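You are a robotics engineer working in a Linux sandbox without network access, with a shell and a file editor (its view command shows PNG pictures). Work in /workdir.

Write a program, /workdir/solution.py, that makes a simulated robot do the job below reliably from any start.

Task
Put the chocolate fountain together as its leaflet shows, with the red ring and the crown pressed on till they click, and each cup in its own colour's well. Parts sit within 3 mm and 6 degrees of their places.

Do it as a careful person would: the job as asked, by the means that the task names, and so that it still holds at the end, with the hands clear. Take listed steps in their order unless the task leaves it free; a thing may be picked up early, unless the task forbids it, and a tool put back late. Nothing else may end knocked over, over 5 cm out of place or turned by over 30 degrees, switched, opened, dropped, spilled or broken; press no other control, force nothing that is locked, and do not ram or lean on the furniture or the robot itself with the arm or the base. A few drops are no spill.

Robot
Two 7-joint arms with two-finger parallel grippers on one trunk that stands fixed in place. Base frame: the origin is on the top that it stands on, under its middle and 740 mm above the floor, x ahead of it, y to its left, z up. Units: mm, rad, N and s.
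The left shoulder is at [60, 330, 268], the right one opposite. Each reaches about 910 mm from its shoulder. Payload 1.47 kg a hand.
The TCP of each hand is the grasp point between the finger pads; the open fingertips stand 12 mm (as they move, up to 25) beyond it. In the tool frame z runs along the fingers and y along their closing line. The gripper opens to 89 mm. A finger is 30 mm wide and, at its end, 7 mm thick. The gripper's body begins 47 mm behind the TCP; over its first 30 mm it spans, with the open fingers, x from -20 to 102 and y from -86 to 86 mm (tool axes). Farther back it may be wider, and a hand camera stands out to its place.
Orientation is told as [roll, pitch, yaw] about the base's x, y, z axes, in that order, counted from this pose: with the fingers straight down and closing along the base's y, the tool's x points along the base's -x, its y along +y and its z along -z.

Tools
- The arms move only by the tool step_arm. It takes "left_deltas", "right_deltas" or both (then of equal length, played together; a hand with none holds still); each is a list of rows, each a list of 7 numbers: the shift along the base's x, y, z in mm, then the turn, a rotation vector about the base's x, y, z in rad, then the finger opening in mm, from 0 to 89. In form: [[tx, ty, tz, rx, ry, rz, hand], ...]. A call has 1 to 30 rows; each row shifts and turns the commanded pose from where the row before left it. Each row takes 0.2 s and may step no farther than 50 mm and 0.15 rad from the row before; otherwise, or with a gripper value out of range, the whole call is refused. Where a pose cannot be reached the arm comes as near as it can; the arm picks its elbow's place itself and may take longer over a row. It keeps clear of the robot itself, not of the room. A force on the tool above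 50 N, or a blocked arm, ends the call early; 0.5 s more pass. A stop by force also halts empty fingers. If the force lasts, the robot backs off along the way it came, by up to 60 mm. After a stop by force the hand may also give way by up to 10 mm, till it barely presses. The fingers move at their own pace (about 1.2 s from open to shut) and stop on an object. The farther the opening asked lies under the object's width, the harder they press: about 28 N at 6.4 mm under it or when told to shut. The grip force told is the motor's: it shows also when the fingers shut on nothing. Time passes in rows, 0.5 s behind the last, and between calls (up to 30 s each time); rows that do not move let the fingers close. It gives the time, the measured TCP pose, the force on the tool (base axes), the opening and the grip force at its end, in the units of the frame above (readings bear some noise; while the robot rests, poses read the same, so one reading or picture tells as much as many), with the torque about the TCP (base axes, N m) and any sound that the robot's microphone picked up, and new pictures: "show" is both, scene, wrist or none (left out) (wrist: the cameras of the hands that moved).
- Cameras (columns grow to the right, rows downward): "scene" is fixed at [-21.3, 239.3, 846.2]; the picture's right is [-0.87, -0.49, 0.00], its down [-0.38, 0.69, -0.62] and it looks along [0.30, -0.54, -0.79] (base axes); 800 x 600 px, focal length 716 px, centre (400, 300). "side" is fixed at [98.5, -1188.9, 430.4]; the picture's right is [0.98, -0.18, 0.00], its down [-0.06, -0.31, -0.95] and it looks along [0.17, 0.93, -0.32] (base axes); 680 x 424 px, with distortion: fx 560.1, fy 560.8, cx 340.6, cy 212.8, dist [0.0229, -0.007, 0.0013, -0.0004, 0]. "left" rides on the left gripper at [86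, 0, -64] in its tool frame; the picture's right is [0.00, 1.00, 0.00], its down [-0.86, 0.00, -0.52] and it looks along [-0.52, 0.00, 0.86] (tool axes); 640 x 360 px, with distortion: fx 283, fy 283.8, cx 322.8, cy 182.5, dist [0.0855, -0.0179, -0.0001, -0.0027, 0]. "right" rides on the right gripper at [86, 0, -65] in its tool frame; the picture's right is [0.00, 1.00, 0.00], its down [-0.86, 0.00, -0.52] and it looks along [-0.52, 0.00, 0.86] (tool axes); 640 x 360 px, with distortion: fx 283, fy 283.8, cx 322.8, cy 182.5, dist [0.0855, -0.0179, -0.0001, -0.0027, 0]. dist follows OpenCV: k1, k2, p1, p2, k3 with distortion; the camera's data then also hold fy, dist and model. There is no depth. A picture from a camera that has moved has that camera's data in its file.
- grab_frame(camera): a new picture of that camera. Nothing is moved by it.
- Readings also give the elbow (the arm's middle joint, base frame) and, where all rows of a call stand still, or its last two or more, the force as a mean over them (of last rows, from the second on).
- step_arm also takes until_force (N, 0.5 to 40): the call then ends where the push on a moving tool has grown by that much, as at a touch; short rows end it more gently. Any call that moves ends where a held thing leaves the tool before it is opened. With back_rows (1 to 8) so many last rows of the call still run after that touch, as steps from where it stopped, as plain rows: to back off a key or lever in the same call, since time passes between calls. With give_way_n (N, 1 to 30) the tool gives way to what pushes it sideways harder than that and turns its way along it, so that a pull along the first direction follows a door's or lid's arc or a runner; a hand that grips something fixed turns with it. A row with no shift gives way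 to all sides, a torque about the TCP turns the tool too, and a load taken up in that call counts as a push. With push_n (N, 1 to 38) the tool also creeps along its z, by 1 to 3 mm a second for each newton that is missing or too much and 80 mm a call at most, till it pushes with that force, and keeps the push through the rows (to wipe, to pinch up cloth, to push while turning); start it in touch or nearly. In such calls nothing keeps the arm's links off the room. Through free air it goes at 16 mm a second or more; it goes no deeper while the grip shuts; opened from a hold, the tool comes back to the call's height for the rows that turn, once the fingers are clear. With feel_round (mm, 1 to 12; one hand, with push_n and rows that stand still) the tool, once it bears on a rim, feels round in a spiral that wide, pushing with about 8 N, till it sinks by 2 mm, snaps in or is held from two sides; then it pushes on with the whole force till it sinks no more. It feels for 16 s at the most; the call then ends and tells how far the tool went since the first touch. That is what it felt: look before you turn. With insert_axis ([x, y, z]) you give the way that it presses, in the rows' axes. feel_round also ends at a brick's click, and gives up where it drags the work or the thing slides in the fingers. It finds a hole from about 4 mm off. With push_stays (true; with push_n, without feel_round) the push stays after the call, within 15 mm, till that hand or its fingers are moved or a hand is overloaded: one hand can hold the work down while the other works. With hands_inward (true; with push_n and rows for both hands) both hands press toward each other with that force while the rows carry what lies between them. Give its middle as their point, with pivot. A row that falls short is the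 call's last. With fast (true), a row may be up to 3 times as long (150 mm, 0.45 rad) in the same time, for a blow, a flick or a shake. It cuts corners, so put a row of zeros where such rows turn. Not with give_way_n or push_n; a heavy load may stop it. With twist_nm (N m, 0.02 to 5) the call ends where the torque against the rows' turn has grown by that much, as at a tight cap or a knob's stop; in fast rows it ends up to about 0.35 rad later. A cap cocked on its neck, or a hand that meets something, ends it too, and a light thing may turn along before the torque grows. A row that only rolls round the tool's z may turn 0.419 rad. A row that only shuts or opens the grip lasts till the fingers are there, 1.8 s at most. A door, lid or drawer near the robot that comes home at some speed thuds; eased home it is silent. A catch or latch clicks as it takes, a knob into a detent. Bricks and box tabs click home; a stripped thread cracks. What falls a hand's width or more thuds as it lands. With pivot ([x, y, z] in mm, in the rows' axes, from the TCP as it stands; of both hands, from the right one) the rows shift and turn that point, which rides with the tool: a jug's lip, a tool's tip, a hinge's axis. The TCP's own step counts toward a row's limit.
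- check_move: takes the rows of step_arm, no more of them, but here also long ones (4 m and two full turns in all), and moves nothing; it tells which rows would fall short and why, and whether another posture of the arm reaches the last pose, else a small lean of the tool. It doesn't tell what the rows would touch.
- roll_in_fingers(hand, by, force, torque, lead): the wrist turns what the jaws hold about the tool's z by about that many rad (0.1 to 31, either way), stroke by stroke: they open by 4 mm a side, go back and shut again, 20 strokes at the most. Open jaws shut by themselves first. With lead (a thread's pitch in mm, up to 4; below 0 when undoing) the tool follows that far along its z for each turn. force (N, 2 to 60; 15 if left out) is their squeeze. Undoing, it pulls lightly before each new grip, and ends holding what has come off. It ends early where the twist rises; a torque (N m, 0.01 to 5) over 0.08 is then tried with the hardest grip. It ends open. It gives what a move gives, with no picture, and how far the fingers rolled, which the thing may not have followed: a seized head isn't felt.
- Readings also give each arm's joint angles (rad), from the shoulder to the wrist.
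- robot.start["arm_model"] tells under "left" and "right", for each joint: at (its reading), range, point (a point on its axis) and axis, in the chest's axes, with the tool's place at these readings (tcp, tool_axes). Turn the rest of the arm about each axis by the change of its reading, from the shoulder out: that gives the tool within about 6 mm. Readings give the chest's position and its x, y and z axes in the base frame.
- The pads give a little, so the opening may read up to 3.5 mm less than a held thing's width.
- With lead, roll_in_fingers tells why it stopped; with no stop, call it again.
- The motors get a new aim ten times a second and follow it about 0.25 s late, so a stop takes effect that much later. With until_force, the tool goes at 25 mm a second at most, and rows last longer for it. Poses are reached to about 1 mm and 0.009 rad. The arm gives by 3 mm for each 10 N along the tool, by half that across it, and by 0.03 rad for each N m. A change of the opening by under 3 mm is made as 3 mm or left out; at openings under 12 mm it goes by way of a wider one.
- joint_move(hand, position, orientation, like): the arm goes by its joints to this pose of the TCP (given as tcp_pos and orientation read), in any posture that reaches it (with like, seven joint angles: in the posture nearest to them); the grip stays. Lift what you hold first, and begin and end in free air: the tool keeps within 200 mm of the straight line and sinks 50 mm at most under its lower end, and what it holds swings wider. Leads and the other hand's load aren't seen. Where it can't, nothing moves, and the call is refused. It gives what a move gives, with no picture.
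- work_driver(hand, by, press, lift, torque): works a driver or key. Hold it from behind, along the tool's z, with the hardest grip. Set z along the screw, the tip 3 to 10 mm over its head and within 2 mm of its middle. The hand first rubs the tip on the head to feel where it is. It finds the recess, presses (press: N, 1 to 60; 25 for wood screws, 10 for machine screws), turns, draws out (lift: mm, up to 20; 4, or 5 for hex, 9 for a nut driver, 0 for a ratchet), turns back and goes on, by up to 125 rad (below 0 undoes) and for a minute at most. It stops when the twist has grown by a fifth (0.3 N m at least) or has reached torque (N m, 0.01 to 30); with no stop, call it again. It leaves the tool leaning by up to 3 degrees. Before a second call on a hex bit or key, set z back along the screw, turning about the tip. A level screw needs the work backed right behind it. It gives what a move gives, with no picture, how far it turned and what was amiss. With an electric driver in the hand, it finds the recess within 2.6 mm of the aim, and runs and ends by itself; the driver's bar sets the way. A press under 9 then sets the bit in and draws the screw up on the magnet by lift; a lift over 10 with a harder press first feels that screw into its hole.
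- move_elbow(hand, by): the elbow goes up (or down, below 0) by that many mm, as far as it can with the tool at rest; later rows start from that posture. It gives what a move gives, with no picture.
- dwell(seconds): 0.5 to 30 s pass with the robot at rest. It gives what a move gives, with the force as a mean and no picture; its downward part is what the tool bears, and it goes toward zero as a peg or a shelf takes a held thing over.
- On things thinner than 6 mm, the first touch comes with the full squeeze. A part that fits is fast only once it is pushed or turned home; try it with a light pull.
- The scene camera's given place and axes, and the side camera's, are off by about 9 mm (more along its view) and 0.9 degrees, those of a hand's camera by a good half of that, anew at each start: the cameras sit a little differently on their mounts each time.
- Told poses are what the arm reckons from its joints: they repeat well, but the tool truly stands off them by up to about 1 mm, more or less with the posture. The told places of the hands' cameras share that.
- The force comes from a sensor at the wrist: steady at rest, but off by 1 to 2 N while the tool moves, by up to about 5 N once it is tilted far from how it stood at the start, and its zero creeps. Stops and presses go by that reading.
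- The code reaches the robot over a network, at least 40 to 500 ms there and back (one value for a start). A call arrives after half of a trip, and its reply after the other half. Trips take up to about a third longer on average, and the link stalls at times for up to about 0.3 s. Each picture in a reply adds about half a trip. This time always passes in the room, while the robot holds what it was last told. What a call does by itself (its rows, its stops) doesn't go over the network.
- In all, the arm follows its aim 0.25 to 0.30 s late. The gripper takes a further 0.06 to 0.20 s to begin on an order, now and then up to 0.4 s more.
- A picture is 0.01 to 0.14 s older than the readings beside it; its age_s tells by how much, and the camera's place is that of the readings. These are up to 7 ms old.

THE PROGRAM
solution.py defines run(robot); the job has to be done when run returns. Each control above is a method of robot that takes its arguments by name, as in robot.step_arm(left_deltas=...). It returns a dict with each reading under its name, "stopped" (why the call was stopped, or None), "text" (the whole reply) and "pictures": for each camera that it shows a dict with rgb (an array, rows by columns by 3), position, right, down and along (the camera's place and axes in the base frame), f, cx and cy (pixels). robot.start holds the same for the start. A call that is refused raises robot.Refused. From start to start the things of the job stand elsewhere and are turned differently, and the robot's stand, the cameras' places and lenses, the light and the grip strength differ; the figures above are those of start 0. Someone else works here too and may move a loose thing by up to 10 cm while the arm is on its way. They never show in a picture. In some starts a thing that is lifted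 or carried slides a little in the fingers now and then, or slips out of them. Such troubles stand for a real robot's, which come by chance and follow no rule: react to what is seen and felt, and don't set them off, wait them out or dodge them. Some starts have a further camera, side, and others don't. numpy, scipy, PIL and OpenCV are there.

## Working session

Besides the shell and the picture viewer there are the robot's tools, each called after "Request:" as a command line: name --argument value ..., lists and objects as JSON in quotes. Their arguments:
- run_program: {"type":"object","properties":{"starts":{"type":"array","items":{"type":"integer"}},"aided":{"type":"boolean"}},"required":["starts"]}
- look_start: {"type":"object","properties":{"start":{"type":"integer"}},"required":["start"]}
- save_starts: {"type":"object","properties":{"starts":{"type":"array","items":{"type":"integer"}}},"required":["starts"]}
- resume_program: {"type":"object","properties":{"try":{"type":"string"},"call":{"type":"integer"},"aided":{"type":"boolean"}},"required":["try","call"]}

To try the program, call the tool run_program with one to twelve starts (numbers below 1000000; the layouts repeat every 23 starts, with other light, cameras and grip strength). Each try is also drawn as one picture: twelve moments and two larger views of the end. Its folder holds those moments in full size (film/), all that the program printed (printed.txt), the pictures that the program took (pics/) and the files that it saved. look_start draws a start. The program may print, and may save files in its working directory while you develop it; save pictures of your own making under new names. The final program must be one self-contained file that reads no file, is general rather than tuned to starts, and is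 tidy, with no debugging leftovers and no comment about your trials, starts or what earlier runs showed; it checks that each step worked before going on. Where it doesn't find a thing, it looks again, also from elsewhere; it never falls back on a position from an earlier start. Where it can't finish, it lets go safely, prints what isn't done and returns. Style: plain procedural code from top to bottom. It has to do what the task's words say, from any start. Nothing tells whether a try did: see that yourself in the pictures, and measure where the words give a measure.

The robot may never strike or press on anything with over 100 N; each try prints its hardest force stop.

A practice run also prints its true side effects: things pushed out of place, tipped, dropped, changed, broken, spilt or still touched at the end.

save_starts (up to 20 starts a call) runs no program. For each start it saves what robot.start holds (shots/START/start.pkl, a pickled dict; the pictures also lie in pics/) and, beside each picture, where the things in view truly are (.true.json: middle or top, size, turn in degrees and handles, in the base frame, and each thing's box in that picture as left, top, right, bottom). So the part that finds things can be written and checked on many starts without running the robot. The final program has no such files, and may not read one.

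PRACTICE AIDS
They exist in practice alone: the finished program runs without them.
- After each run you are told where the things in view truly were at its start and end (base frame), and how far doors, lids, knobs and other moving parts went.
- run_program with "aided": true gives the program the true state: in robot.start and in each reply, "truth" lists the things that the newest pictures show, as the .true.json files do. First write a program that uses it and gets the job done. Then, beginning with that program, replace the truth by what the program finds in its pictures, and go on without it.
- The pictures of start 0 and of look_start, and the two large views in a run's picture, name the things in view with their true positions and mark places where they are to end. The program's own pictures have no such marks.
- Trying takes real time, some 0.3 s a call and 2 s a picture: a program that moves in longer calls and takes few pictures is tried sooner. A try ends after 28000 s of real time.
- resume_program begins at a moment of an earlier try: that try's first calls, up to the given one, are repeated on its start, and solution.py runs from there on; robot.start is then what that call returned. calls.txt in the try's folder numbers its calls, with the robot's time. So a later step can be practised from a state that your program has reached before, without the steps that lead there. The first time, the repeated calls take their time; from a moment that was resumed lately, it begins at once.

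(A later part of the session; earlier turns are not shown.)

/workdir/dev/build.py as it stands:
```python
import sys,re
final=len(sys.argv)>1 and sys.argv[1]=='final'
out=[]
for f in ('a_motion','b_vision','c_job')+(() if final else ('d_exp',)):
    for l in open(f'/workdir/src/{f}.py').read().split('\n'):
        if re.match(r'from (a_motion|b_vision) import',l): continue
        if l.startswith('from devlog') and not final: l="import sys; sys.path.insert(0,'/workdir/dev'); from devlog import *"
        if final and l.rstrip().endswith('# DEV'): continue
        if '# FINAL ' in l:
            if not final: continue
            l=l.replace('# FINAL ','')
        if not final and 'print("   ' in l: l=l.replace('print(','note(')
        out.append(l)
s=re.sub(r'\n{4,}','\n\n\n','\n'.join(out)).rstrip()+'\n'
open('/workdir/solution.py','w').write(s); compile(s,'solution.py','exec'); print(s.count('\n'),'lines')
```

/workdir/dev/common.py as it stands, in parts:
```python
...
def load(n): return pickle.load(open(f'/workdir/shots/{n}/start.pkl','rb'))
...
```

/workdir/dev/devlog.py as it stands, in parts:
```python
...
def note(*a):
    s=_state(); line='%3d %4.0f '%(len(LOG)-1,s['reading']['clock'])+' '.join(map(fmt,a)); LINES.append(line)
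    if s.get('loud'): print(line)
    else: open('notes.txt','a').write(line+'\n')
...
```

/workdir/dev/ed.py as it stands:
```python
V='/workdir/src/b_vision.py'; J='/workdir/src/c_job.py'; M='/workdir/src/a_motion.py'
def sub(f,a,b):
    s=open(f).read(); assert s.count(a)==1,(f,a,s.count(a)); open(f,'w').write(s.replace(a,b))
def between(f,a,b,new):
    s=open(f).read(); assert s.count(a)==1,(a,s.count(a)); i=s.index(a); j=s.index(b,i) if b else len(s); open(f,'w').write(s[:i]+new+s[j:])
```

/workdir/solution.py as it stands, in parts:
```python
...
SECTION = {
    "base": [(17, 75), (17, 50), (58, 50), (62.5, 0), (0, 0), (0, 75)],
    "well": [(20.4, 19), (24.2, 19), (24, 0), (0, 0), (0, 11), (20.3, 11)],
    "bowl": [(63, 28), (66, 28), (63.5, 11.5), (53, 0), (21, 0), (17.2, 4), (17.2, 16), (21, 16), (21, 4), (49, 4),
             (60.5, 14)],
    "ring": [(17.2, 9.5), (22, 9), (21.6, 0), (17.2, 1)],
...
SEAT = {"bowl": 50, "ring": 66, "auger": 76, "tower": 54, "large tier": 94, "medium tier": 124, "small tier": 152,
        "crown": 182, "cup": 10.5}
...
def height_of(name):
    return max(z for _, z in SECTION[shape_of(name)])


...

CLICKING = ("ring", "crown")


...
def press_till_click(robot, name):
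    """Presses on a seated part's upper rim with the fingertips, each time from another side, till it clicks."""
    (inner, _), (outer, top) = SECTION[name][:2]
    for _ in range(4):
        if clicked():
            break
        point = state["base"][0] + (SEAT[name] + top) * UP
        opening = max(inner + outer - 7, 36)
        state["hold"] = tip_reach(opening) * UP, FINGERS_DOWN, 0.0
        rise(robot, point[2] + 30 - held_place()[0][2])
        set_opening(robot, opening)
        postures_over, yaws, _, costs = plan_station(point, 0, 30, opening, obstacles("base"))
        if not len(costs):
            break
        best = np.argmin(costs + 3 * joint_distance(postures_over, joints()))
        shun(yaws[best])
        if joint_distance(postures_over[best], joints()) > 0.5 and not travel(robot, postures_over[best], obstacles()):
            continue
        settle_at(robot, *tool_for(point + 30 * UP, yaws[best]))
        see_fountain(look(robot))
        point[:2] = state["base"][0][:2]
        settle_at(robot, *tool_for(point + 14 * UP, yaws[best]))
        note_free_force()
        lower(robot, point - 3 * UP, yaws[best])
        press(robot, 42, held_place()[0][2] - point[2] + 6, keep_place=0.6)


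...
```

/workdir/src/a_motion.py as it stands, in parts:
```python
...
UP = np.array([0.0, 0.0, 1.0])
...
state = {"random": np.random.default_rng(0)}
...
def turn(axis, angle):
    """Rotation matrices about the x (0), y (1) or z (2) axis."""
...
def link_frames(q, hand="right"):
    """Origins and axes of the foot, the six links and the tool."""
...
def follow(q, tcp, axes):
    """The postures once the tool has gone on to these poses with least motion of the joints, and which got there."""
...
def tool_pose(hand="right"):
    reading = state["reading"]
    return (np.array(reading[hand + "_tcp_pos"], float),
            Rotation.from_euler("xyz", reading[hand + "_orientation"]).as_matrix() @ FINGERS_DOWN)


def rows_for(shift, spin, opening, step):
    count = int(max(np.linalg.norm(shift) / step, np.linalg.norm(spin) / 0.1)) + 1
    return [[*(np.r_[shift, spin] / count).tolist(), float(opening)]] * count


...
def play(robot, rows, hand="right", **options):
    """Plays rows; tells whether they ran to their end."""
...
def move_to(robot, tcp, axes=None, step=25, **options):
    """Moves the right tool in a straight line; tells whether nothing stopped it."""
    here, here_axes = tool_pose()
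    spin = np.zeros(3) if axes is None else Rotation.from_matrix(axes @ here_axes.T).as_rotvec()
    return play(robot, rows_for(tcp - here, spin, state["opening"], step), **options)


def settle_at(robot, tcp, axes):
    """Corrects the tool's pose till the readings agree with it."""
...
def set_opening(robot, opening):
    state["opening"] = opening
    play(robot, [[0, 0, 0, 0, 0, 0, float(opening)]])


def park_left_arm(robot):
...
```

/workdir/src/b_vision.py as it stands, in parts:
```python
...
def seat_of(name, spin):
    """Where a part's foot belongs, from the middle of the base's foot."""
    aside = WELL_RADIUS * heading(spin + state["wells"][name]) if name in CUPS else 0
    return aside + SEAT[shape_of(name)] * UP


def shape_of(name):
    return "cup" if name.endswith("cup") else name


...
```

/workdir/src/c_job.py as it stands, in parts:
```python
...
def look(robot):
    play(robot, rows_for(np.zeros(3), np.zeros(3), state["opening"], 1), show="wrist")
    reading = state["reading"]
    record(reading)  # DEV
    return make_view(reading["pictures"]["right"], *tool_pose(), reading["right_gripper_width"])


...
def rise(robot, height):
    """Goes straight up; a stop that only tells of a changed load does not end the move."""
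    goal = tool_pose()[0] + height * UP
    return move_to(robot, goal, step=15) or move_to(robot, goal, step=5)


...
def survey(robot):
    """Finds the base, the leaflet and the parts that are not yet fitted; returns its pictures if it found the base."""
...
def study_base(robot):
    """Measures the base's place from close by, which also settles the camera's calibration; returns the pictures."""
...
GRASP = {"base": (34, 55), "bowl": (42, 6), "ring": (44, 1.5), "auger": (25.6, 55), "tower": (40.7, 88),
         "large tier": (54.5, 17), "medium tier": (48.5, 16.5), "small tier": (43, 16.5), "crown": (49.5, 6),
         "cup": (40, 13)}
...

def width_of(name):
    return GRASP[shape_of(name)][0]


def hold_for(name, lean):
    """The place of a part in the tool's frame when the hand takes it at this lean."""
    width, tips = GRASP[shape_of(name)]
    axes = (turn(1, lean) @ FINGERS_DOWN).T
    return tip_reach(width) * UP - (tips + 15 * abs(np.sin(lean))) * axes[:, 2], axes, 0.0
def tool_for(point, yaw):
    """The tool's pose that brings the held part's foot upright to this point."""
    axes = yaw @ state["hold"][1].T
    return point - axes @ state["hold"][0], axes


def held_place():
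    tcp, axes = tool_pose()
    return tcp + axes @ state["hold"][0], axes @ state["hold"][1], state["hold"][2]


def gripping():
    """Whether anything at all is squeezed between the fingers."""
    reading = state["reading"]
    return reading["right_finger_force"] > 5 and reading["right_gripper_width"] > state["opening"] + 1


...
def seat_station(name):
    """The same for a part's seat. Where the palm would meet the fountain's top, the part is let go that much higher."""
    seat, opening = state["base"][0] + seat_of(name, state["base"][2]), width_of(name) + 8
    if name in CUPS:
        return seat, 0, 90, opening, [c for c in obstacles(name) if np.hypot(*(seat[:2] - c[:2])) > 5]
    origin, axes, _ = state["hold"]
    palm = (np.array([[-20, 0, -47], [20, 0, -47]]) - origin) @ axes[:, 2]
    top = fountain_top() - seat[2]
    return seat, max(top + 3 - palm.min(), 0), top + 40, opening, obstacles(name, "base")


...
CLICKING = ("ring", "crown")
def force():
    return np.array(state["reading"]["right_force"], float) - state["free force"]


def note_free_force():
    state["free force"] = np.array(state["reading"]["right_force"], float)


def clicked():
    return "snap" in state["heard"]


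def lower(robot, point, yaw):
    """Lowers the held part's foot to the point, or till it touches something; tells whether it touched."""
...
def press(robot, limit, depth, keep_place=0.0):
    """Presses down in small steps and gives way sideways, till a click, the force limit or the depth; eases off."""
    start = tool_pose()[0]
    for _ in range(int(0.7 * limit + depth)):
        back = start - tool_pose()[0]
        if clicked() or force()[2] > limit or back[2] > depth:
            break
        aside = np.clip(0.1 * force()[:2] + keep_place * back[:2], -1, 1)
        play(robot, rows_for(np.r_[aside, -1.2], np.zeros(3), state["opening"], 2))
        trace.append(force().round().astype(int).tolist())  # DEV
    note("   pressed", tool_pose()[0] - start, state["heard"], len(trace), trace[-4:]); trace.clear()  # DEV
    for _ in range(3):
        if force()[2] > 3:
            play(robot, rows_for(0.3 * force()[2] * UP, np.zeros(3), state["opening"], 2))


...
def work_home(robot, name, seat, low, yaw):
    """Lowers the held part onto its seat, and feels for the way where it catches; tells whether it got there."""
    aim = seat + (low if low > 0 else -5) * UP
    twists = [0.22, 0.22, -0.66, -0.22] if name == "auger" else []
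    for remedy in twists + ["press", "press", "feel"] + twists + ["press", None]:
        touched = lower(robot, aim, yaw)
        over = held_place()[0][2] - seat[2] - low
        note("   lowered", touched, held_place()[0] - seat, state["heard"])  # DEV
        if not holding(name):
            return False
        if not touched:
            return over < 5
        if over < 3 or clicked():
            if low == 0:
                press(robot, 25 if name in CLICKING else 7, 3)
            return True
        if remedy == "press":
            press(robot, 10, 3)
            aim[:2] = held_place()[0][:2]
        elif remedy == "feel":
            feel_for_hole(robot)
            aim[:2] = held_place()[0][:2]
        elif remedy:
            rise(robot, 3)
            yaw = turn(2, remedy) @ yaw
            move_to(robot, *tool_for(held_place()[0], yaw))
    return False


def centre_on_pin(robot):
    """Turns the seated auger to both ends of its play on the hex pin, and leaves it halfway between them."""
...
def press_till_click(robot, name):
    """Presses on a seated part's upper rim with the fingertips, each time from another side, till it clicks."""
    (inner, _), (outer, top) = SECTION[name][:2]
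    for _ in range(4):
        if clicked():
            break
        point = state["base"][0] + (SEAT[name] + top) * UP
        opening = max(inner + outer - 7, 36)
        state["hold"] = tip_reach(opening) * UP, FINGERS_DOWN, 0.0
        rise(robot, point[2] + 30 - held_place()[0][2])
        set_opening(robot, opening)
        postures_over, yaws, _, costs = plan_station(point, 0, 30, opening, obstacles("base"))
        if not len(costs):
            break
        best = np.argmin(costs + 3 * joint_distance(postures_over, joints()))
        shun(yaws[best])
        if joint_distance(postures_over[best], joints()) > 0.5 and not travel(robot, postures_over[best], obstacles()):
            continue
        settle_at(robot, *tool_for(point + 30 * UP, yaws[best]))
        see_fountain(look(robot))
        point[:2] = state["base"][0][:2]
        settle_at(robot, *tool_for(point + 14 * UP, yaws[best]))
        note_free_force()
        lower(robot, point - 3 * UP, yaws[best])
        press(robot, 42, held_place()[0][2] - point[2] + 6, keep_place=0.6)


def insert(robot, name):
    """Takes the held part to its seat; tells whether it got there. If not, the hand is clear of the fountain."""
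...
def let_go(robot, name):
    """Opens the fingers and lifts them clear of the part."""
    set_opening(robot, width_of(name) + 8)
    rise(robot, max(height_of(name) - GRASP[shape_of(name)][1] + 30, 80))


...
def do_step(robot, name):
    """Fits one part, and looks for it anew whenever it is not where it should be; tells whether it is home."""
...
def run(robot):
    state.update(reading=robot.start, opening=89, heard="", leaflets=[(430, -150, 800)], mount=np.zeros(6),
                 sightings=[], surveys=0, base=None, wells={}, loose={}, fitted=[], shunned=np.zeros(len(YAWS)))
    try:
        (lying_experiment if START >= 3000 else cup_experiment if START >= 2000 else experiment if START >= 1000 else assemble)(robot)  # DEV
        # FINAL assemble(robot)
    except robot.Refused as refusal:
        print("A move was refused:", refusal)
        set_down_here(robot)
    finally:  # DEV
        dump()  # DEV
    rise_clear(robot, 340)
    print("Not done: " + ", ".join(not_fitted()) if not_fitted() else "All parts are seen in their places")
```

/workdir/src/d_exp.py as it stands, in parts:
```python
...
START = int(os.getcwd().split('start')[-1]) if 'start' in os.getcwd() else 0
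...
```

View /tmp/sheet.png

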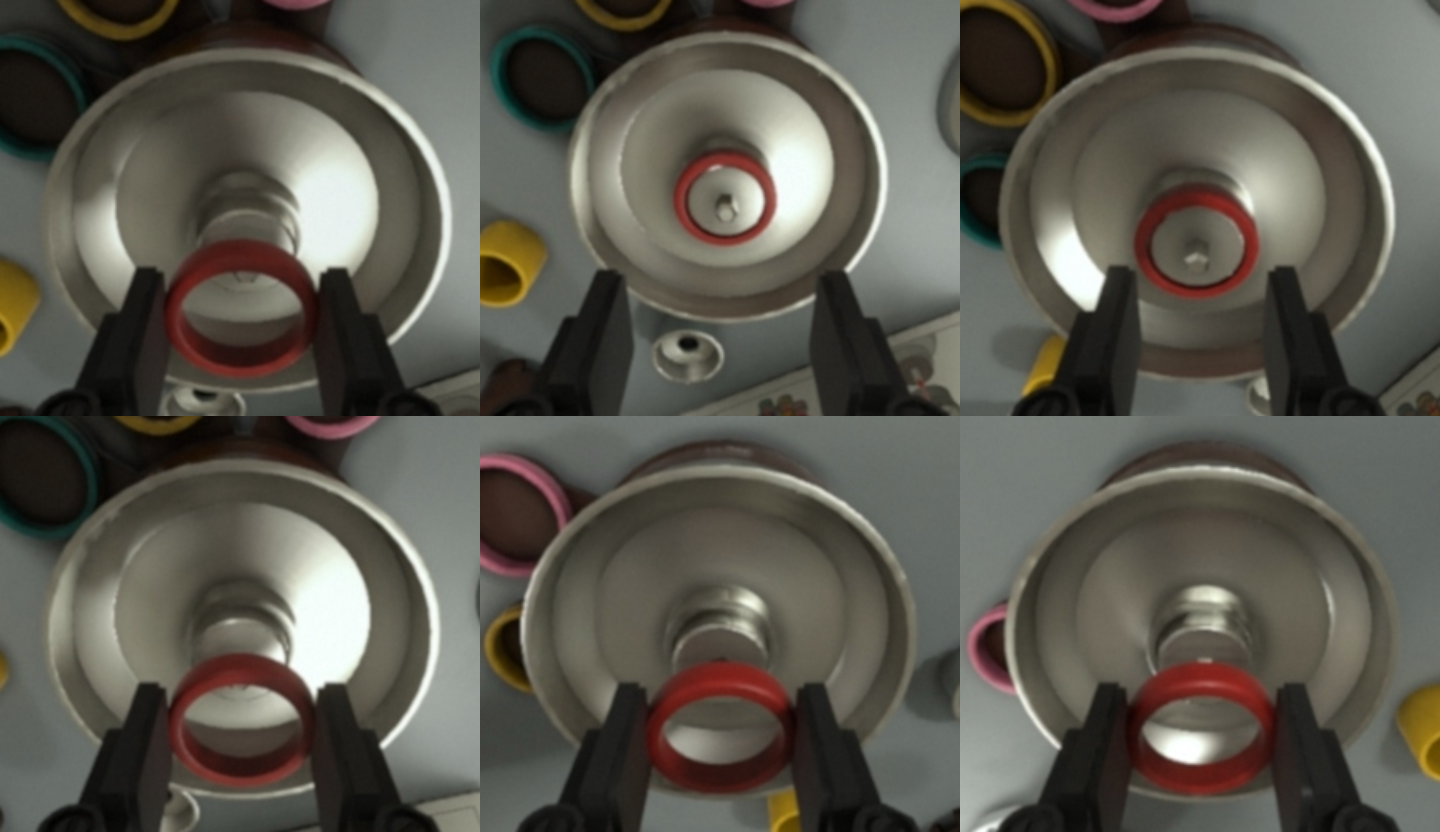

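```bash
cd /workdir; python3 - <<'E'
import pickle,cv2,numpy as np,sys
sys.path.insert(0,'src'); sys.path.insert(0,'dev')
import a_motion as M
L=pickle.load(open('runs/029_start128/log.pkl','rb'))
for i in (52,53,54,55):
    p=L[i]; s=p['state']; print(i,p['tag'],s['clock'],s['right_tcp_pos'],s['right_orientation'],s['right_gripper_width'],np.round(s['right_joint angles'],2), s['right_force'])
    print('   ',[t for t in (p['truth'] or []) if 'auger' in str(t.get('name'))])
q=np.array(L[55]['state']['right_joint angles']); o,f=M.link_frames(q)
for dz in (0,-30,-60,-97):
    print(dz, M.follow(q[None],(o[7]+[0,0,dz])[None],f[7][None])[0].round(2))
E
grep -n "def cylinders_of" -A22 src/b_vision.py; sed -n 20,58p src/b_vision.py
```

```text
52 grasp 441.3 [365.3, -617.6, 80.5] [0.0, 0.0, 1.569] 24.1 [-0.18  0.1  -0.57  2.42  0.09  0.64  0.75] [0.0, -0.3, 0.2]
    [{'name': 'fountain auger', 'centre': [365.0, -616.0, 61.0], 'size': [26.0, 27.0, 122.0], 'yaw': -114.0, 'tilt': 0, 'foot_top_z': [0.0, 122.0]}]
53 insert 456.4 [290.9, -305.2, 206.6] [0.007, 0.004, 2.625] 24.1 [ 0.13 -0.88 -0.01  2.79 -0.02  1.23  0.64] [0.3, -0.7, -0.2]
    [{'name': 'fountain auger', 'centre': [289.0, -304.0, 188.0], 'size': [26.0, 27.0, 122.0], 'yaw': -53.0, 'tilt': 0, 'foot_top_z': [127.0, 249.0]}]
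54 insert 459.0 [292.2, -306.6, 179.3] [-0.002, 0.003, 2.618] 24.1 [ 0.12 -0.86 -0.02  2.86 -0.02  1.13  0.64] [0.2, -0.5, 0.1]
    [{'name': 'fountain auger', 'centre': [290.0, -306.0, 160.0], 'size': [26.0, 27.0, 122.0], 'yaw': -54.0, 'tilt': 1, 'foot_top_z': [99.0, 221.0]}]
55 fit_part 498.9 [291.7, -307.1, 254.2] [0.004, -0.007, 2.328] 34.1 [ 0.02 -0.88  0.05  2.66  0.04  1.38  0.86] [0.0, -0.4, 0.2]
    [{'name': 'fountain auger', 'centre': [185.0, -323.0, 27.0], 'size': [26.0, 27.0, 122.0], 'yaw': -128.0, 'tilt': 75, 'foot_top_z': [-6.0, 59.0]}]
0 [[ 0.02 -0.88  0.05  2.66  0.04  1.38  0.86]]
-30 [[ 0.02 -0.88  0.06  2.74  0.05  1.29  0.86]]
-60 [[ 0.03 -0.86  0.06  2.82  0.05  1.19  0.86]]
-97 [[ 0.03 -0.82  0.07  2.91  0.06  1.06  0.86]]
460:def cylinders_of(name, place):
461-    """Upright cylinders (x, y, radius, top) that hold a thing."""
462-    if is_lying(place):
463-        radius = LYING_RADIUS[shape_of(name)]
464-        axis = place[0] + np.linspace(8, height_of(name) - 8, 6)[:, None] * place[1][:, 2]
465-        return [(x, y, radius, z + radius) for x, y, z in axis]
466-    if not is_upright(place):
467-        return [(*place[0][:2], max(SECTION[shape_of(name)])[0], place[0][2])]
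468-    found = []
469-    for shape, at in pieces_of(name, place[2]):
470-        section = np.array(SECTION[shape], float)
471-        x, y, z = place[0] + at
472-        found += [(x, y, *size) for size in BULK.get(shape, [section.max(0)]) + np.array([0, z])]
473-    return found
474-
475-
476-def find_lying(views, name, taken):
477-    """Rates a toppled part at its likeliest place; its ends tell which way it points and how far along it lies."""
478-    _, (foot, axes, _) = max((rate(views, name, place, 8) for place in lying_places(views, name, taken)), key=first)
479-    half, reverse = height_of(name) / 2, turn(2, np.pi) @ axes
480-    middles = foot + (half + np.arange(-40, 41, 10))[:, None] * axes[:, 2]
481-    return max((rate(views, name, (middle - half * way[:, 2], way, 0.0), 6)
482-                for middle in middles for way in (axes, reverse)), key=first)
}
BULK = {"base": [(62.5, 50), (17, 87)], "tower": [(26.3, 53), (23.3, 83), (20.3, 111), (17.3, 136)],
        "auger": [(13, 100), (5, 122)], "large tier": [(52, 14), (27.3, 27)], "medium tier": [(43, 14), (24.3, 27)],
        "small tier": [(35, 14), (21.3, 27)]}
SEAT = {"bowl": 50, "ring": 66, "auger": 76, "tower": 54, "large tier": 94, "medium tier": 124, "small tier": 152,
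        "crown": 182, "cup": 10.5}
LYING_RADIUS = {"auger": 13, "tower": 26, "cup": 20}
CUPS = ["pink cup", "yellow cup", "teal cup"]
LEAFLET = np.array([166, 210, 265])
WELL_RADIUS, WELL_ANGLES = 94, np.radians([-40, 0, 40])
FLIGHT_RADIUS, FLIGHT_PITCH, FLIGHT_THICKNESS, FLIGHT_ENDS = 13.1, 20, 2.2, (17, 98)


def heading(angle):
    return np.stack([np.cos(angle), np.sin(angle), 0 * np.asarray(angle)], -1)


def pieces_of(name, spin):
    """The turned pieces of a thing: their shapes and where they stand."""
    pieces = [(shape_of(name), np.zeros(3))]
    if name == "base":
        pieces += [("well", WELL_RADIUS * heading(spin + angle)) for angle in WELL_ANGLES]
        pieces += [(shape_of(part), seat_of(part, spin)) for part in state["fitted"]]
    return pieces


def seat_of(name, spin):
    """Where a part's foot belongs, from the middle of the base's foot."""
    aside = WELL_RADIUS * heading(spin + state["wells"][name]) if name in CUPS else 0
    return aside + SEAT[shape_of(name)] * UP


def shape_of(name):
    return "cup" if name.endswith("cup") else name


def height_of(name):
    return max(z for _, z in SECTION[shape_of(name)])
```

```bash
cd /workdir; cp -r src dev/src_v6; cat > /tmp/e.py <<'E'
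import sys; sys.path.insert(0,'/workdir/dev')
from ed import *
sub(J,'''    start = tool_pose()[0]
    for _ in range(int(0.7 * limit + depth)):
        back = start - tool_pose()[0]
        if clicked() or force()[2] > limit or back[2] > depth:
            break
        aside = np.clip(0.1 * force()[:2] + keep_place * back[:2], -1, 1)
        play(robot, rows_for(np.r_[aside, -1.2], np.zeros(3), state["opening"], 2))
''','''    start, lost = tool_pose()[0], 0
    for _ in range(int(0.7 * limit + depth)):
        back, push = start - tool_pose()[0], force()[2]
        if clicked() or push > limit or back[2] > depth:
            break
        aside = np.clip(0.1 * force()[:2] + keep_place * back[:2], -1, 1)
        ran = play(robot, rows_for(np.r_[aside, -1.2 - 0.3 * lost], np.zeros(3), state["opening"], 2))
        lost = 0 if ran else max(push - force()[2], 0)
''')
sub(J,'''        opening = max(inner + outer - 7, 36)
''','''        opening = inner + outer - 11
''')
sub(J,'''        press(robot, 42, held_place()[0][2] - point[2] + 6, keep_place=0.6)
''','''        press(robot, 42, held_place()[0][2] - point[2] + 6, keep_place=0.6)
        if gripping():
            let_go(robot, name)
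''')
sub(J,'''def width_of(name):
    return GRASP[shape_of(name)][0]
''','''def width_of(name):
    return GRASP[shape_of(name)][0]


def opening_to_let_go(name):
    """The auger gets more room than the rest, so that the pads cannot hook under its flights."""
    return width_of(name) + (26 if name == "auger" else 8)
''')
sub(J,'''    seat, opening = state["base"][0] + seat_of(name, state["base"][2]), width_of(name) + 8
''','''    seat, opening = state["base"][0] + seat_of(name, state["base"][2]), opening_to_let_go(name)
''')
sub(J,'''    set_opening(robot, width_of(name) + 8)
    rise(robot, max(''','''    set_opening(robot, opening_to_let_go(name))
    rise(robot, max(''')
sub(J,'''                press(robot, 25 if name in CLICKING else 7, 3)
''','''                press(robot, 25 if name in CLICKING and not 4000 <= START < 5000 else 7, 3)  # DEV
                # FINAL press(robot, 25 if name in CLICKING else 7, 3)
''')
sub(J,'''(lying_experiment if START >= 3000''','''(click_experiment if 4000 <= START < 5000 else assemble if START >= 5000 else lying_experiment if START >= 3000''')
sub(J,'''len(trace), trace[-4:]); trace.clear()''','''len(trace), trace[-4:], state["reading"]["right_gripper_width"]); trace.clear()''')
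E
python3 /tmp/e.py; cat >> src/d_exp.py <<'E'


def click_experiment(robot):
    park_left_arm(robot); survey(robot); study_base(robot)
    for name in ("bowl", "ring", "auger"):
        if not do_step(robot, name): return
    state["fitted"].remove("auger")
    seat = state["base"][0] + 76 * UP
    yaw = tool_pose()[1] @ state["hold"][1]
    def auger_now():
        look(robot)
        t = [t for t in state["reading"].get("truth") or [] if "auger" in t["name"]]
        return t[0] if t else None
    for k in range(14):
        set_opening(robot, 45)
        settle_at(robot, *tool_for(seat + 60 * UP, yaw))
        lower(robot, seat, yaw); settle_at(robot, *tool_for(seat, yaw))
        set_opening(robot, 16.6)
        rise(robot, 15)
        twisted = turn(2, [0.3, -0.5, 0.1][k % 3]) @ yaw
        move_to(robot, *tool_for(seat + 15 * UP + np.r_[state["random"].normal(0, 0.6, 2), 0], twisted))
        note_free_force(); state["heard"] = ""
        if not work_home(robot, "auger", seat, 0, twisted): note("not home"); break
        centre_on_pin(robot)
        set_opening(robot, 33.6)
        a = auger_now() if k % 2 else None
        rise(robot, 97)
        b = auger_now()
        note("cycle", k, a and (a["centre"], a["tilt"]), b and (b["centre"], b["tilt"]))
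        if not b or b["tilt"] > 10: return
    state["fitted"].append("auger")
    for name in ("tower", "crown"):
        if not do_step(robot, name): return
E
python3 dev/build.py
```

```text
1754 lines
```

Request:
run_program --starts '[4015,4021,4038,4044]' --aided true

```text
start 4015: the program ran to its end; ended at 1117 s after 709 calls; force stops 0; side effects: none; picture: runs/030_start4015/film.png
truly, at the start (base frame, mm): fountain base middle [226.0, -325.0, 44.0], turned -91.0 degrees; fountain bowl middle [209.0, -128.0, 14.0], turned -174.0 degrees; fountain auger middle [365.0, -616.0, 61.0], turned -114.0 degrees; fountain tower middle [335.0, -524.0, 68.0], turned 26.0 degrees; large fountain tier middle [142.0, -536.0, 14.0], turned 162.0 degrees; medium fountain tier middle [356.0, -133.0, 14.0], turned 15.0 degrees; small fountain tier middle [407.0, -334.0, 14.0], turned -125.0 degrees; topping cup middle [270.0, -618.0, 17.0], turned -78.0 degrees; topping cup middle [365.0, -434.0, 17.0], turned 7.0 degrees; topping cup middle [255.0, -535.0, 17.0], turned 21.0 degrees; sealing ring middle [349.0, -20.0, 5.0], turned -119.0 degrees; fountain crown middle [526.0, -149.0, 12.0], turned -104.0 degrees; bee guard middle [412.0, 70.0, 7.0], turned -90.0 degrees; salad oil bottle middle [720.0, -20.0, 259.0], turned 170.0 degrees; feeder flower middle [356.0, 62.0, 5.0], turned -39.0 degrees; bee guard middle [412.0, 125.0, 7.0], turned -90.0 degrees
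truly, at the end (base frame, mm): fountain base middle [226.0, -325.0, 44.0], turned -91.0 degrees; fountain bowl middle [253.0, -326.0, 64.0], turned 125.0 degrees; fountain auger middle [253.0, -326.0, 137.0], turned -30.0 degrees; fountain tower middle [253.0, -326.0, 122.0], turned 36.0 degrees; large fountain tier middle [142.0, -536.0, 14.0], turned 162.0 degrees; medium fountain tier middle [356.0, -133.0, 14.0], turned 15.0 degrees; small fountain tier middle [407.0, -334.0, 14.0], turned -125.0 degrees; topping cup middle [270.0, -618.0, 17.0], turned -78.0 degrees; topping cup middle [365.0, -434.0, 17.0], turned 7.0 degrees; topping cup middle [255.0, -535.0, 17.0], turned 21.0 degrees; sealing ring middle [253.0, -326.0, 71.0], turned 171.0 degrees; fountain crown middle [253.0, -326.0, 194.0], turned -133.0 degrees; ant moat middle [350.0, 405.0, 11.0], turned -90.0 degrees; feeder basin middle [245.0, 300.0, 12.0], turned -90.0 degrees; feeder leaflet middle [584.0, 410.0, 133.0], turned -90.0 degrees; fountain leaflet middle [577.0, -418.0, 133.0], turned -91.0 degrees
truly, parts that move: spinner crank turns from 0 (shut) to 360 (open) degrees: 0 at the start, 0 to 0 on the way, 0 at the end
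A move ended early at [ 252. -327.  254.]: stopped in row 3 (right hand): the held thing left the tool
Not done: large tier, medium tier, small tier, pink cup, yellow cup, teal cup

start 4021: the program ran to its end; ended at 1359 s after 795 calls; force stops 0; side effects: none; picture: runs/030_start4021/film.png
truly, at the start (base frame, mm): fountain base middle [248.0, -320.0, 44.0], turned -90.0 degrees; fountain bowl middle [47.0, -176.0, 14.0], turned 41.0 degrees; fountain auger middle [296.0, -534.0, 61.0], turned -106.0 degrees; fountain tower middle [399.0, -544.0, 68.0], turned 108.0 degrees; large fountain tier middle [142.0, -504.0, 14.0], turned 164.0 degrees; medium fountain tier middle [359.0, -167.0, 14.0], turned -1.0 degrees; small fountain tier middle [471.0, -129.0, 14.0], turned 116.0 degrees; topping cup middle [323.0, -611.0, 17.0], turned -163.0 degrees; topping cup middle [301.0, -466.0, 17.0], turned 141.0 degrees; topping cup middle [234.0, -608.0, 17.0], turned 167.0 degrees; sealing ring middle [249.0, -140.0, 5.0], turned 89.0 degrees; fountain crown middle [419.0, -409.0, 12.0], turned -120.0 degrees; lid middle [720.0, -20.0, 354.0], turned 170.0 degrees; salad oil bottle middle [720.0, -20.0, 259.0], turned 170.0 degrees; spinner crank middle [714.0, -200.0, 288.0], turned to 0.0 degrees (shut 0.0, open 360.0); bee guard middle [412.0, 70.0, 7.0], turned -90.0 degrees
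truly, at the end (base frame, mm): fountain base middle [248.0, -320.0, 44.0], turned -90.0 degrees; fountain bowl middle [275.0, -320.0, 64.0], turned 7.0 degrees; fountain auger middle [275.0, -320.0, 137.0], turned -91.0 degrees; fountain tower middle [276.0, -320.0, 122.0], turned 129.0 degrees; large fountain tier middle [142.0, -504.0, 14.0], turned 164.0 degrees; medium fountain tier middle [359.0, -167.0, 14.0], turned -1.0 degrees; small fountain tier middle [471.0, -129.0, 14.0], turned 116.0 degrees; topping cup middle [323.0, -611.0, 17.0], turned -163.0 degrees; topping cup middle [301.0, -466.0, 17.0], turned 141.0 degrees; topping cup middle [234.0, -608.0, 17.0], turned 167.0 degrees; sealing ring middle [275.0, -320.0, 71.0], turned 69.0 degrees; fountain crown middle [276.0, -320.0, 194.0], turned -110.0 degrees; ant moat middle [350.0, 405.0, 11.0], turned -90.0 degrees; feeder basin middle [245.0, 300.0, 12.0], turned -90.0 degrees; feeder leaflet middle [584.0, 410.0, 133.0], turned -90.0 degrees; fountain leaflet middle [584.0, -430.0, 133.0], turned -90.0 degrees
truly, parts that move: spinner crank turns from 0 (shut) to 360 (open) degrees: 0 at the start, 0 to 0 on the way, 0 at the end
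The bowl was not taken; trying again
A move ended early at [ 272. -322.  253.]: stopped in row 3 (right hand): the held thing left the tool
Not done: large tier, medium tier, small tier, pink cup, yellow cup, teal cup

start 4038: the program ran to its end; ended at 1129 s after 739 calls; force stops 0; side effects: none; picture: runs/030_start4038/film.png
truly, at the start (base frame, mm): fountain base middle [226.0, -325.0, 44.0], turned -91.0 degrees; fountain bowl middle [209.0, -128.0, 14.0], turned -174.0 degrees; fountain auger middle [365.0, -616.0, 61.0], turned -114.0 degrees; fountain tower middle [335.0, -524.0, 68.0], turned 26.0 degrees; large fountain tier middle [142.0, -536.0, 14.0], turned 162.0 degrees; medium fountain tier middle [356.0, -133.0, 14.0], turned 15.0 degrees; small fountain tier middle [407.0, -334.0, 14.0], turned -125.0 degrees; topping cup middle [270.0, -618.0, 17.0], turned -78.0 degrees; topping cup middle [365.0, -434.0, 17.0], turned 7.0 degrees; topping cup middle [255.0, -535.0, 17.0], turned 21.0 degrees; sealing ring middle [349.0, -20.0, 5.0], turned -119.0 degrees; fountain crown middle [526.0, -149.0, 12.0], turned -104.0 degrees; lid middle [720.0, -20.0, 354.0], turned 170.0 degrees; salad oil bottle middle [720.0, -20.0, 259.0], turned 170.0 degrees; spinner crank middle [714.0, -200.0, 288.0], turned to 0.0 degrees (shut 0.0, open 360.0); bee guard middle [412.0, 70.0, 7.0], turned -90.0 degrees
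truly, at the end (base frame, mm): fountain base middle [225.0, -325.0, 44.0], turned -92.0 degrees; fountain bowl middle [253.0, -326.0, 64.0], turned 105.0 degrees; fountain auger middle [252.0, -326.0, 137.0], turned -29.0 degrees; fountain tower middle [253.0, -327.0, 122.0], turned 36.0 degrees; large fountain tier middle [142.0, -536.0, 14.0], turned 162.0 degrees; medium fountain tier middle [356.0, -133.0, 14.0], turned 15.0 degrees; small fountain tier middle [407.0, -334.0, 14.0], turned -125.0 degrees; topping cup middle [270.0, -618.0, 17.0], turned -78.0 degrees; topping cup middle [365.0, -434.0, 17.0], turned 7.0 degrees; topping cup middle [255.0, -535.0, 17.0], turned 21.0 degrees; sealing ring middle [252.0, -326.0, 71.0], turned 170.0 degrees; fountain crown middle [253.0, -327.0, 194.0], turned -123.0 degrees; feeder basin middle [245.0, 300.0, 12.0], turned -90.0 degrees; feeder leaflet middle [584.0, 410.0, 133.0], turned -90.0 degrees; fountain leaflet middle [577.0, -418.0, 133.0], turned -91.0 degrees; feeder flower middle [355.0, 244.0, 5.0], turned -90.0 degrees
truly, parts that move: spinner crank turns from 0 (shut) to 360 (open) degrees: 0 at the start, 0 to 0 on the way, 0 at the end
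A move ended early at [ 251. -326.  231.]: stopped in row 1 (right hand): the held thing left the tool
Not done: large tier, medium tier, small tier, pink cup, yellow cup, teal cup

start 4044: the program ran to its end; ended at 1421 s after 733 calls; force stops 0; side effects: none; picture: runs/030_start4044/film.png
truly, at the start (base frame, mm): fountain base middle [248.0, -320.0, 44.0], turned -90.0 degrees; fountain bowl middle [47.0, -176.0, 14.0], turned 41.0 degrees; fountain auger middle [296.0, -534.0, 61.0], turned -106.0 degrees; fountain tower middle [399.0, -544.0, 68.0], turned 108.0 degrees; large fountain tier middle [142.0, -504.0, 14.0], turned 164.0 degrees; medium fountain tier middle [359.0, -167.0, 14.0], turned -1.0 degrees; small fountain tier middle [471.0, -129.0, 14.0], turned 116.0 degrees; topping cup middle [323.0, -611.0, 17.0], turned -163.0 degrees; topping cup middle [301.0, -466.0, 17.0], turned 141.0 degrees; topping cup middle [234.0, -608.0, 17.0], turned 167.0 degrees; sealing ring middle [249.0, -140.0, 5.0], turned 89.0 degrees; fountain crown middle [419.0, -409.0, 12.0], turned -120.0 degrees; bee guard middle [412.0, 70.0, 7.0], turned -90.0 degrees; salad oil bottle middle [720.0, -20.0, 259.0], turned 170.0 degrees; feeder flower middle [356.0, 62.0, 5.0], turned -39.0 degrees; bee guard middle [412.0, 125.0, 7.0], turned -90.0 degrees
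truly, at the end (base frame, mm): fountain base middle [248.0, -320.0, 44.0], turned -90.0 degrees; fountain bowl middle [275.0, -320.0, 64.0], turned -70.0 degrees; fountain auger middle [275.0, -320.0, 137.0], turned -31.0 degrees; fountain tower middle [275.0, -320.0, 122.0], turned 138.0 degrees; large fountain tier middle [142.0, -504.0, 14.0], turned 164.0 degrees; medium fountain tier middle [359.0, -167.0, 14.0], turned -1.0 degrees; small fountain tier middle [471.0, -129.0, 14.0], turned 116.0 degrees; topping cup middle [323.0, -611.0, 17.0], turned -163.0 degrees; topping cup middle [301.0, -466.0, 17.0], turned 141.0 degrees; topping cup middle [234.0, -608.0, 17.0], turned 167.0 degrees; sealing ring middle [275.0, -320.0, 71.0], turned 47.0 degrees; fountain crown middle [275.0, -320.0, 194.0], turned -80.0 degrees; ant moat middle [350.0, 405.0, 11.0], turned -90.0 degrees; feeder basin middle [245.0, 300.0, 12.0], turned -90.0 degrees; feeder leaflet middle [584.0, 410.0, 133.0], turned -90.0 degrees; fountain leaflet middle [584.0, -430.0, 133.0], turned -90.0 degrees
truly, parts that move: spinner crank turns from 0 (shut) to 360 (open) degrees: 0 at the start, 0 to 0 on the way, 0 at the end
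Not done: large tier, medium tier, small tier, pink cup, yellow cup, teal cup
```

```bash
cd /workdir; for r in runs/030_*; do echo $r; grep -E "pressed.*snap|STOP" $r/notes.txt | cut -c1-170; grep -c cycle $r/notes.txt; grep cycle $r/notes.txt | cut -c10-120 | head -4; done
```

```text
runs/030_start4015
 27  242    pressed [-0.4 -0.4 -1.2] snap 7 [[0, 1, 14], [-1, 0, 17], [-1, 1, 20], [-2, 0, 20]] 28.70
 67 1109    pressed [0.1 0.8 -1.3] snap 9 [[-1, 1, 13], [1, -1, 12], [-2, 2, 17], [0, 3, 16]] 32.70
14
cycle 0 None ([253.0, -326.0, 137.0] 0)
cycle 1 ([253.0, -326.0, 137.0] 0) ([253.0, -326.0, 137.0] 0)
cycle 2 None ([253.0, -326.0, 137.0] 0)
cycle 3 ([252.0, -326.0, 137.0] 0) ([252.0, -326.0, 137.0] 0)
runs/030_start4021
 44  373    pressed [0.3 0.1 -1.7] snap 7 [[0, 0, 14], [-1, 0, 17], [-1, 0, 20], [0, 3, 21]] 28.70
 84 1350    pressed [-1.3 -0.1 -3.2] snap 14 [[-2, 0, 24], [-2, 1, 25], [-1, 1, 26], [-6, 0, 28]] 40.80
14
cycle 0 None ([275.0, -320.0, 137.0] 0)
cycle 1 ([275.0, -320.0, 137.0] 0) ([275.0, -320.0, 137.0] 0)
cycle 2 None ([275.0, -320.0, 137.0] 0)
cycle 3 ([275.0, -320.0, 137.0] 0) ([275.0, -320.0, 137.0] 0)
runs/030_start4038
 27  233    pressed [-0.5 -0.3 -1.4] snap 5 [[-1, 0, 6], [-2, 0, 9], [0, 0, 12], [-2, 1, 16]] 28.80
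 67 1122    pressed [-0.5 0.7 -1.4] snap 14 [[-4, 3, 24], [-4, 3, 26], [-4, 3, 28], [-5, 3, 29]] 34.10
14
cycle 0 None ([253.0, -326.0, 137.0] 0)
cycle 1 ([253.0, -326.0, 137.0] 0) ([253.0, -326.0, 137.0] 0)
cycle 2 None ([253.0, -326.0, 137.0] 0)
cycle 3 ([253.0, -326.0, 137.0] 0) ([253.0, -326.0, 137.0] 0)
runs/030_start4044
 27  291    pressed [0.1 0.3 -1.9] snap 6 [[-2, 0, 9], [-1, 0, 13], [-2, -1, 17], [-1, 1, 16]] 30.10
 67 1413    pressed [-0.1 0.0 -1.5] snap 10 [[0, 0, 14], [-1, 0, 16], [0, 0, 17], [0, -2, 18]] 36.00
14
cycle 0 None ([275.0, -320.0, 137.0] 0)
cycle 1 ([275.0, -320.0, 137.0] 0) ([275.0, -320.0, 137.0] 0)
cycle 2 None ([275.0, -320.0, 137.0] 0)
cycle 3 ([275.0, -320.0, 137.0] 0) ([275.0, -320.0, 137.0] 0)
```

```bash
cd /workdir; cat > /tmp/e.py <<'E'
import sys; sys.path.insert(0,'/workdir/dev')
from ed import *
sub(J,'''CLICKING = ("ring", "crown")
''','''# The parts that click, each with the opening that sets the fingertips on its rim.
CLICKING = {"ring": 28, "crown": 38}
''')
sub(J,'''    (inner, _), (outer, top) = SECTION[name][:2]
''','''    opening = CLICKING[name]
''')
sub(J,'''        point = state["base"][0] + (SEAT[name] + top) * UP
        opening = inner + outer - 11
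''','''        point = state["base"][0] + (SEAT[name] + height_of(name)) * UP
''')
E
python3 /tmp/e.py; python3 dev/build.py final && python3 dev/lint.py; cp solution.py dev/final_v7.py; grep -n "def press_till_click" -A30 solution.py
```

```text
1608 lines
unused top ['run']
1399:def press_till_click(robot, name):
1400-    """Presses on a seated part's upper rim with the fingertips, each time from another side, till it clicks."""
1401-    opening = CLICKING[name]
1402-    for _ in range(4):
1403-        if clicked():
1404-            break
1405-        point = state["base"][0] + (SEAT[name] + height_of(name)) * UP
1406-        state["hold"] = tip_reach(opening) * UP, FINGERS_DOWN, 0.0
1407-        rise(robot, point[2] + 30 - held_place()[0][2])
1408-        set_opening(robot, opening)
1409-        postures_over, yaws, _, costs = plan_station(point, 0, 30, opening, obstacles("base"))
1410-        if not len(costs):
1411-            break
1412-        best = np.argmin(costs + 3 * joint_distance(postures_over, joints()))
1413-        shun(yaws[best])
1414-        if joint_distance(postures_over[best], joints()) > 0.5 and not travel(robot, postures_over[best], obstacles()):
1415-            continue
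1416-        settle_at(robot, *tool_for(point + 30 * UP, yaws[best]))
1417-        see_fountain(look(robot))
1418-        point[:2] = state["base"][0][:2]
1419-        settle_at(robot, *tool_for(point + 14 * UP, yaws[best]))
1420-        note_free_force()
1421-        lower(robot, point - 3 * UP, yaws[best])
1422-        press(robot, 42, held_place()[0][2] - point[2] + 6, keep_place=0.6)
1423-        if gripping():
1424-            let_go(robot, name)
1425-
1426-
1427-def insert(robot, name):
1428-    """Takes the held part to its seat; tells whether it got there. If not, the hand is clear of the fountain."""
1429-    yaw = carry(robot, name, seat_station(name))
```

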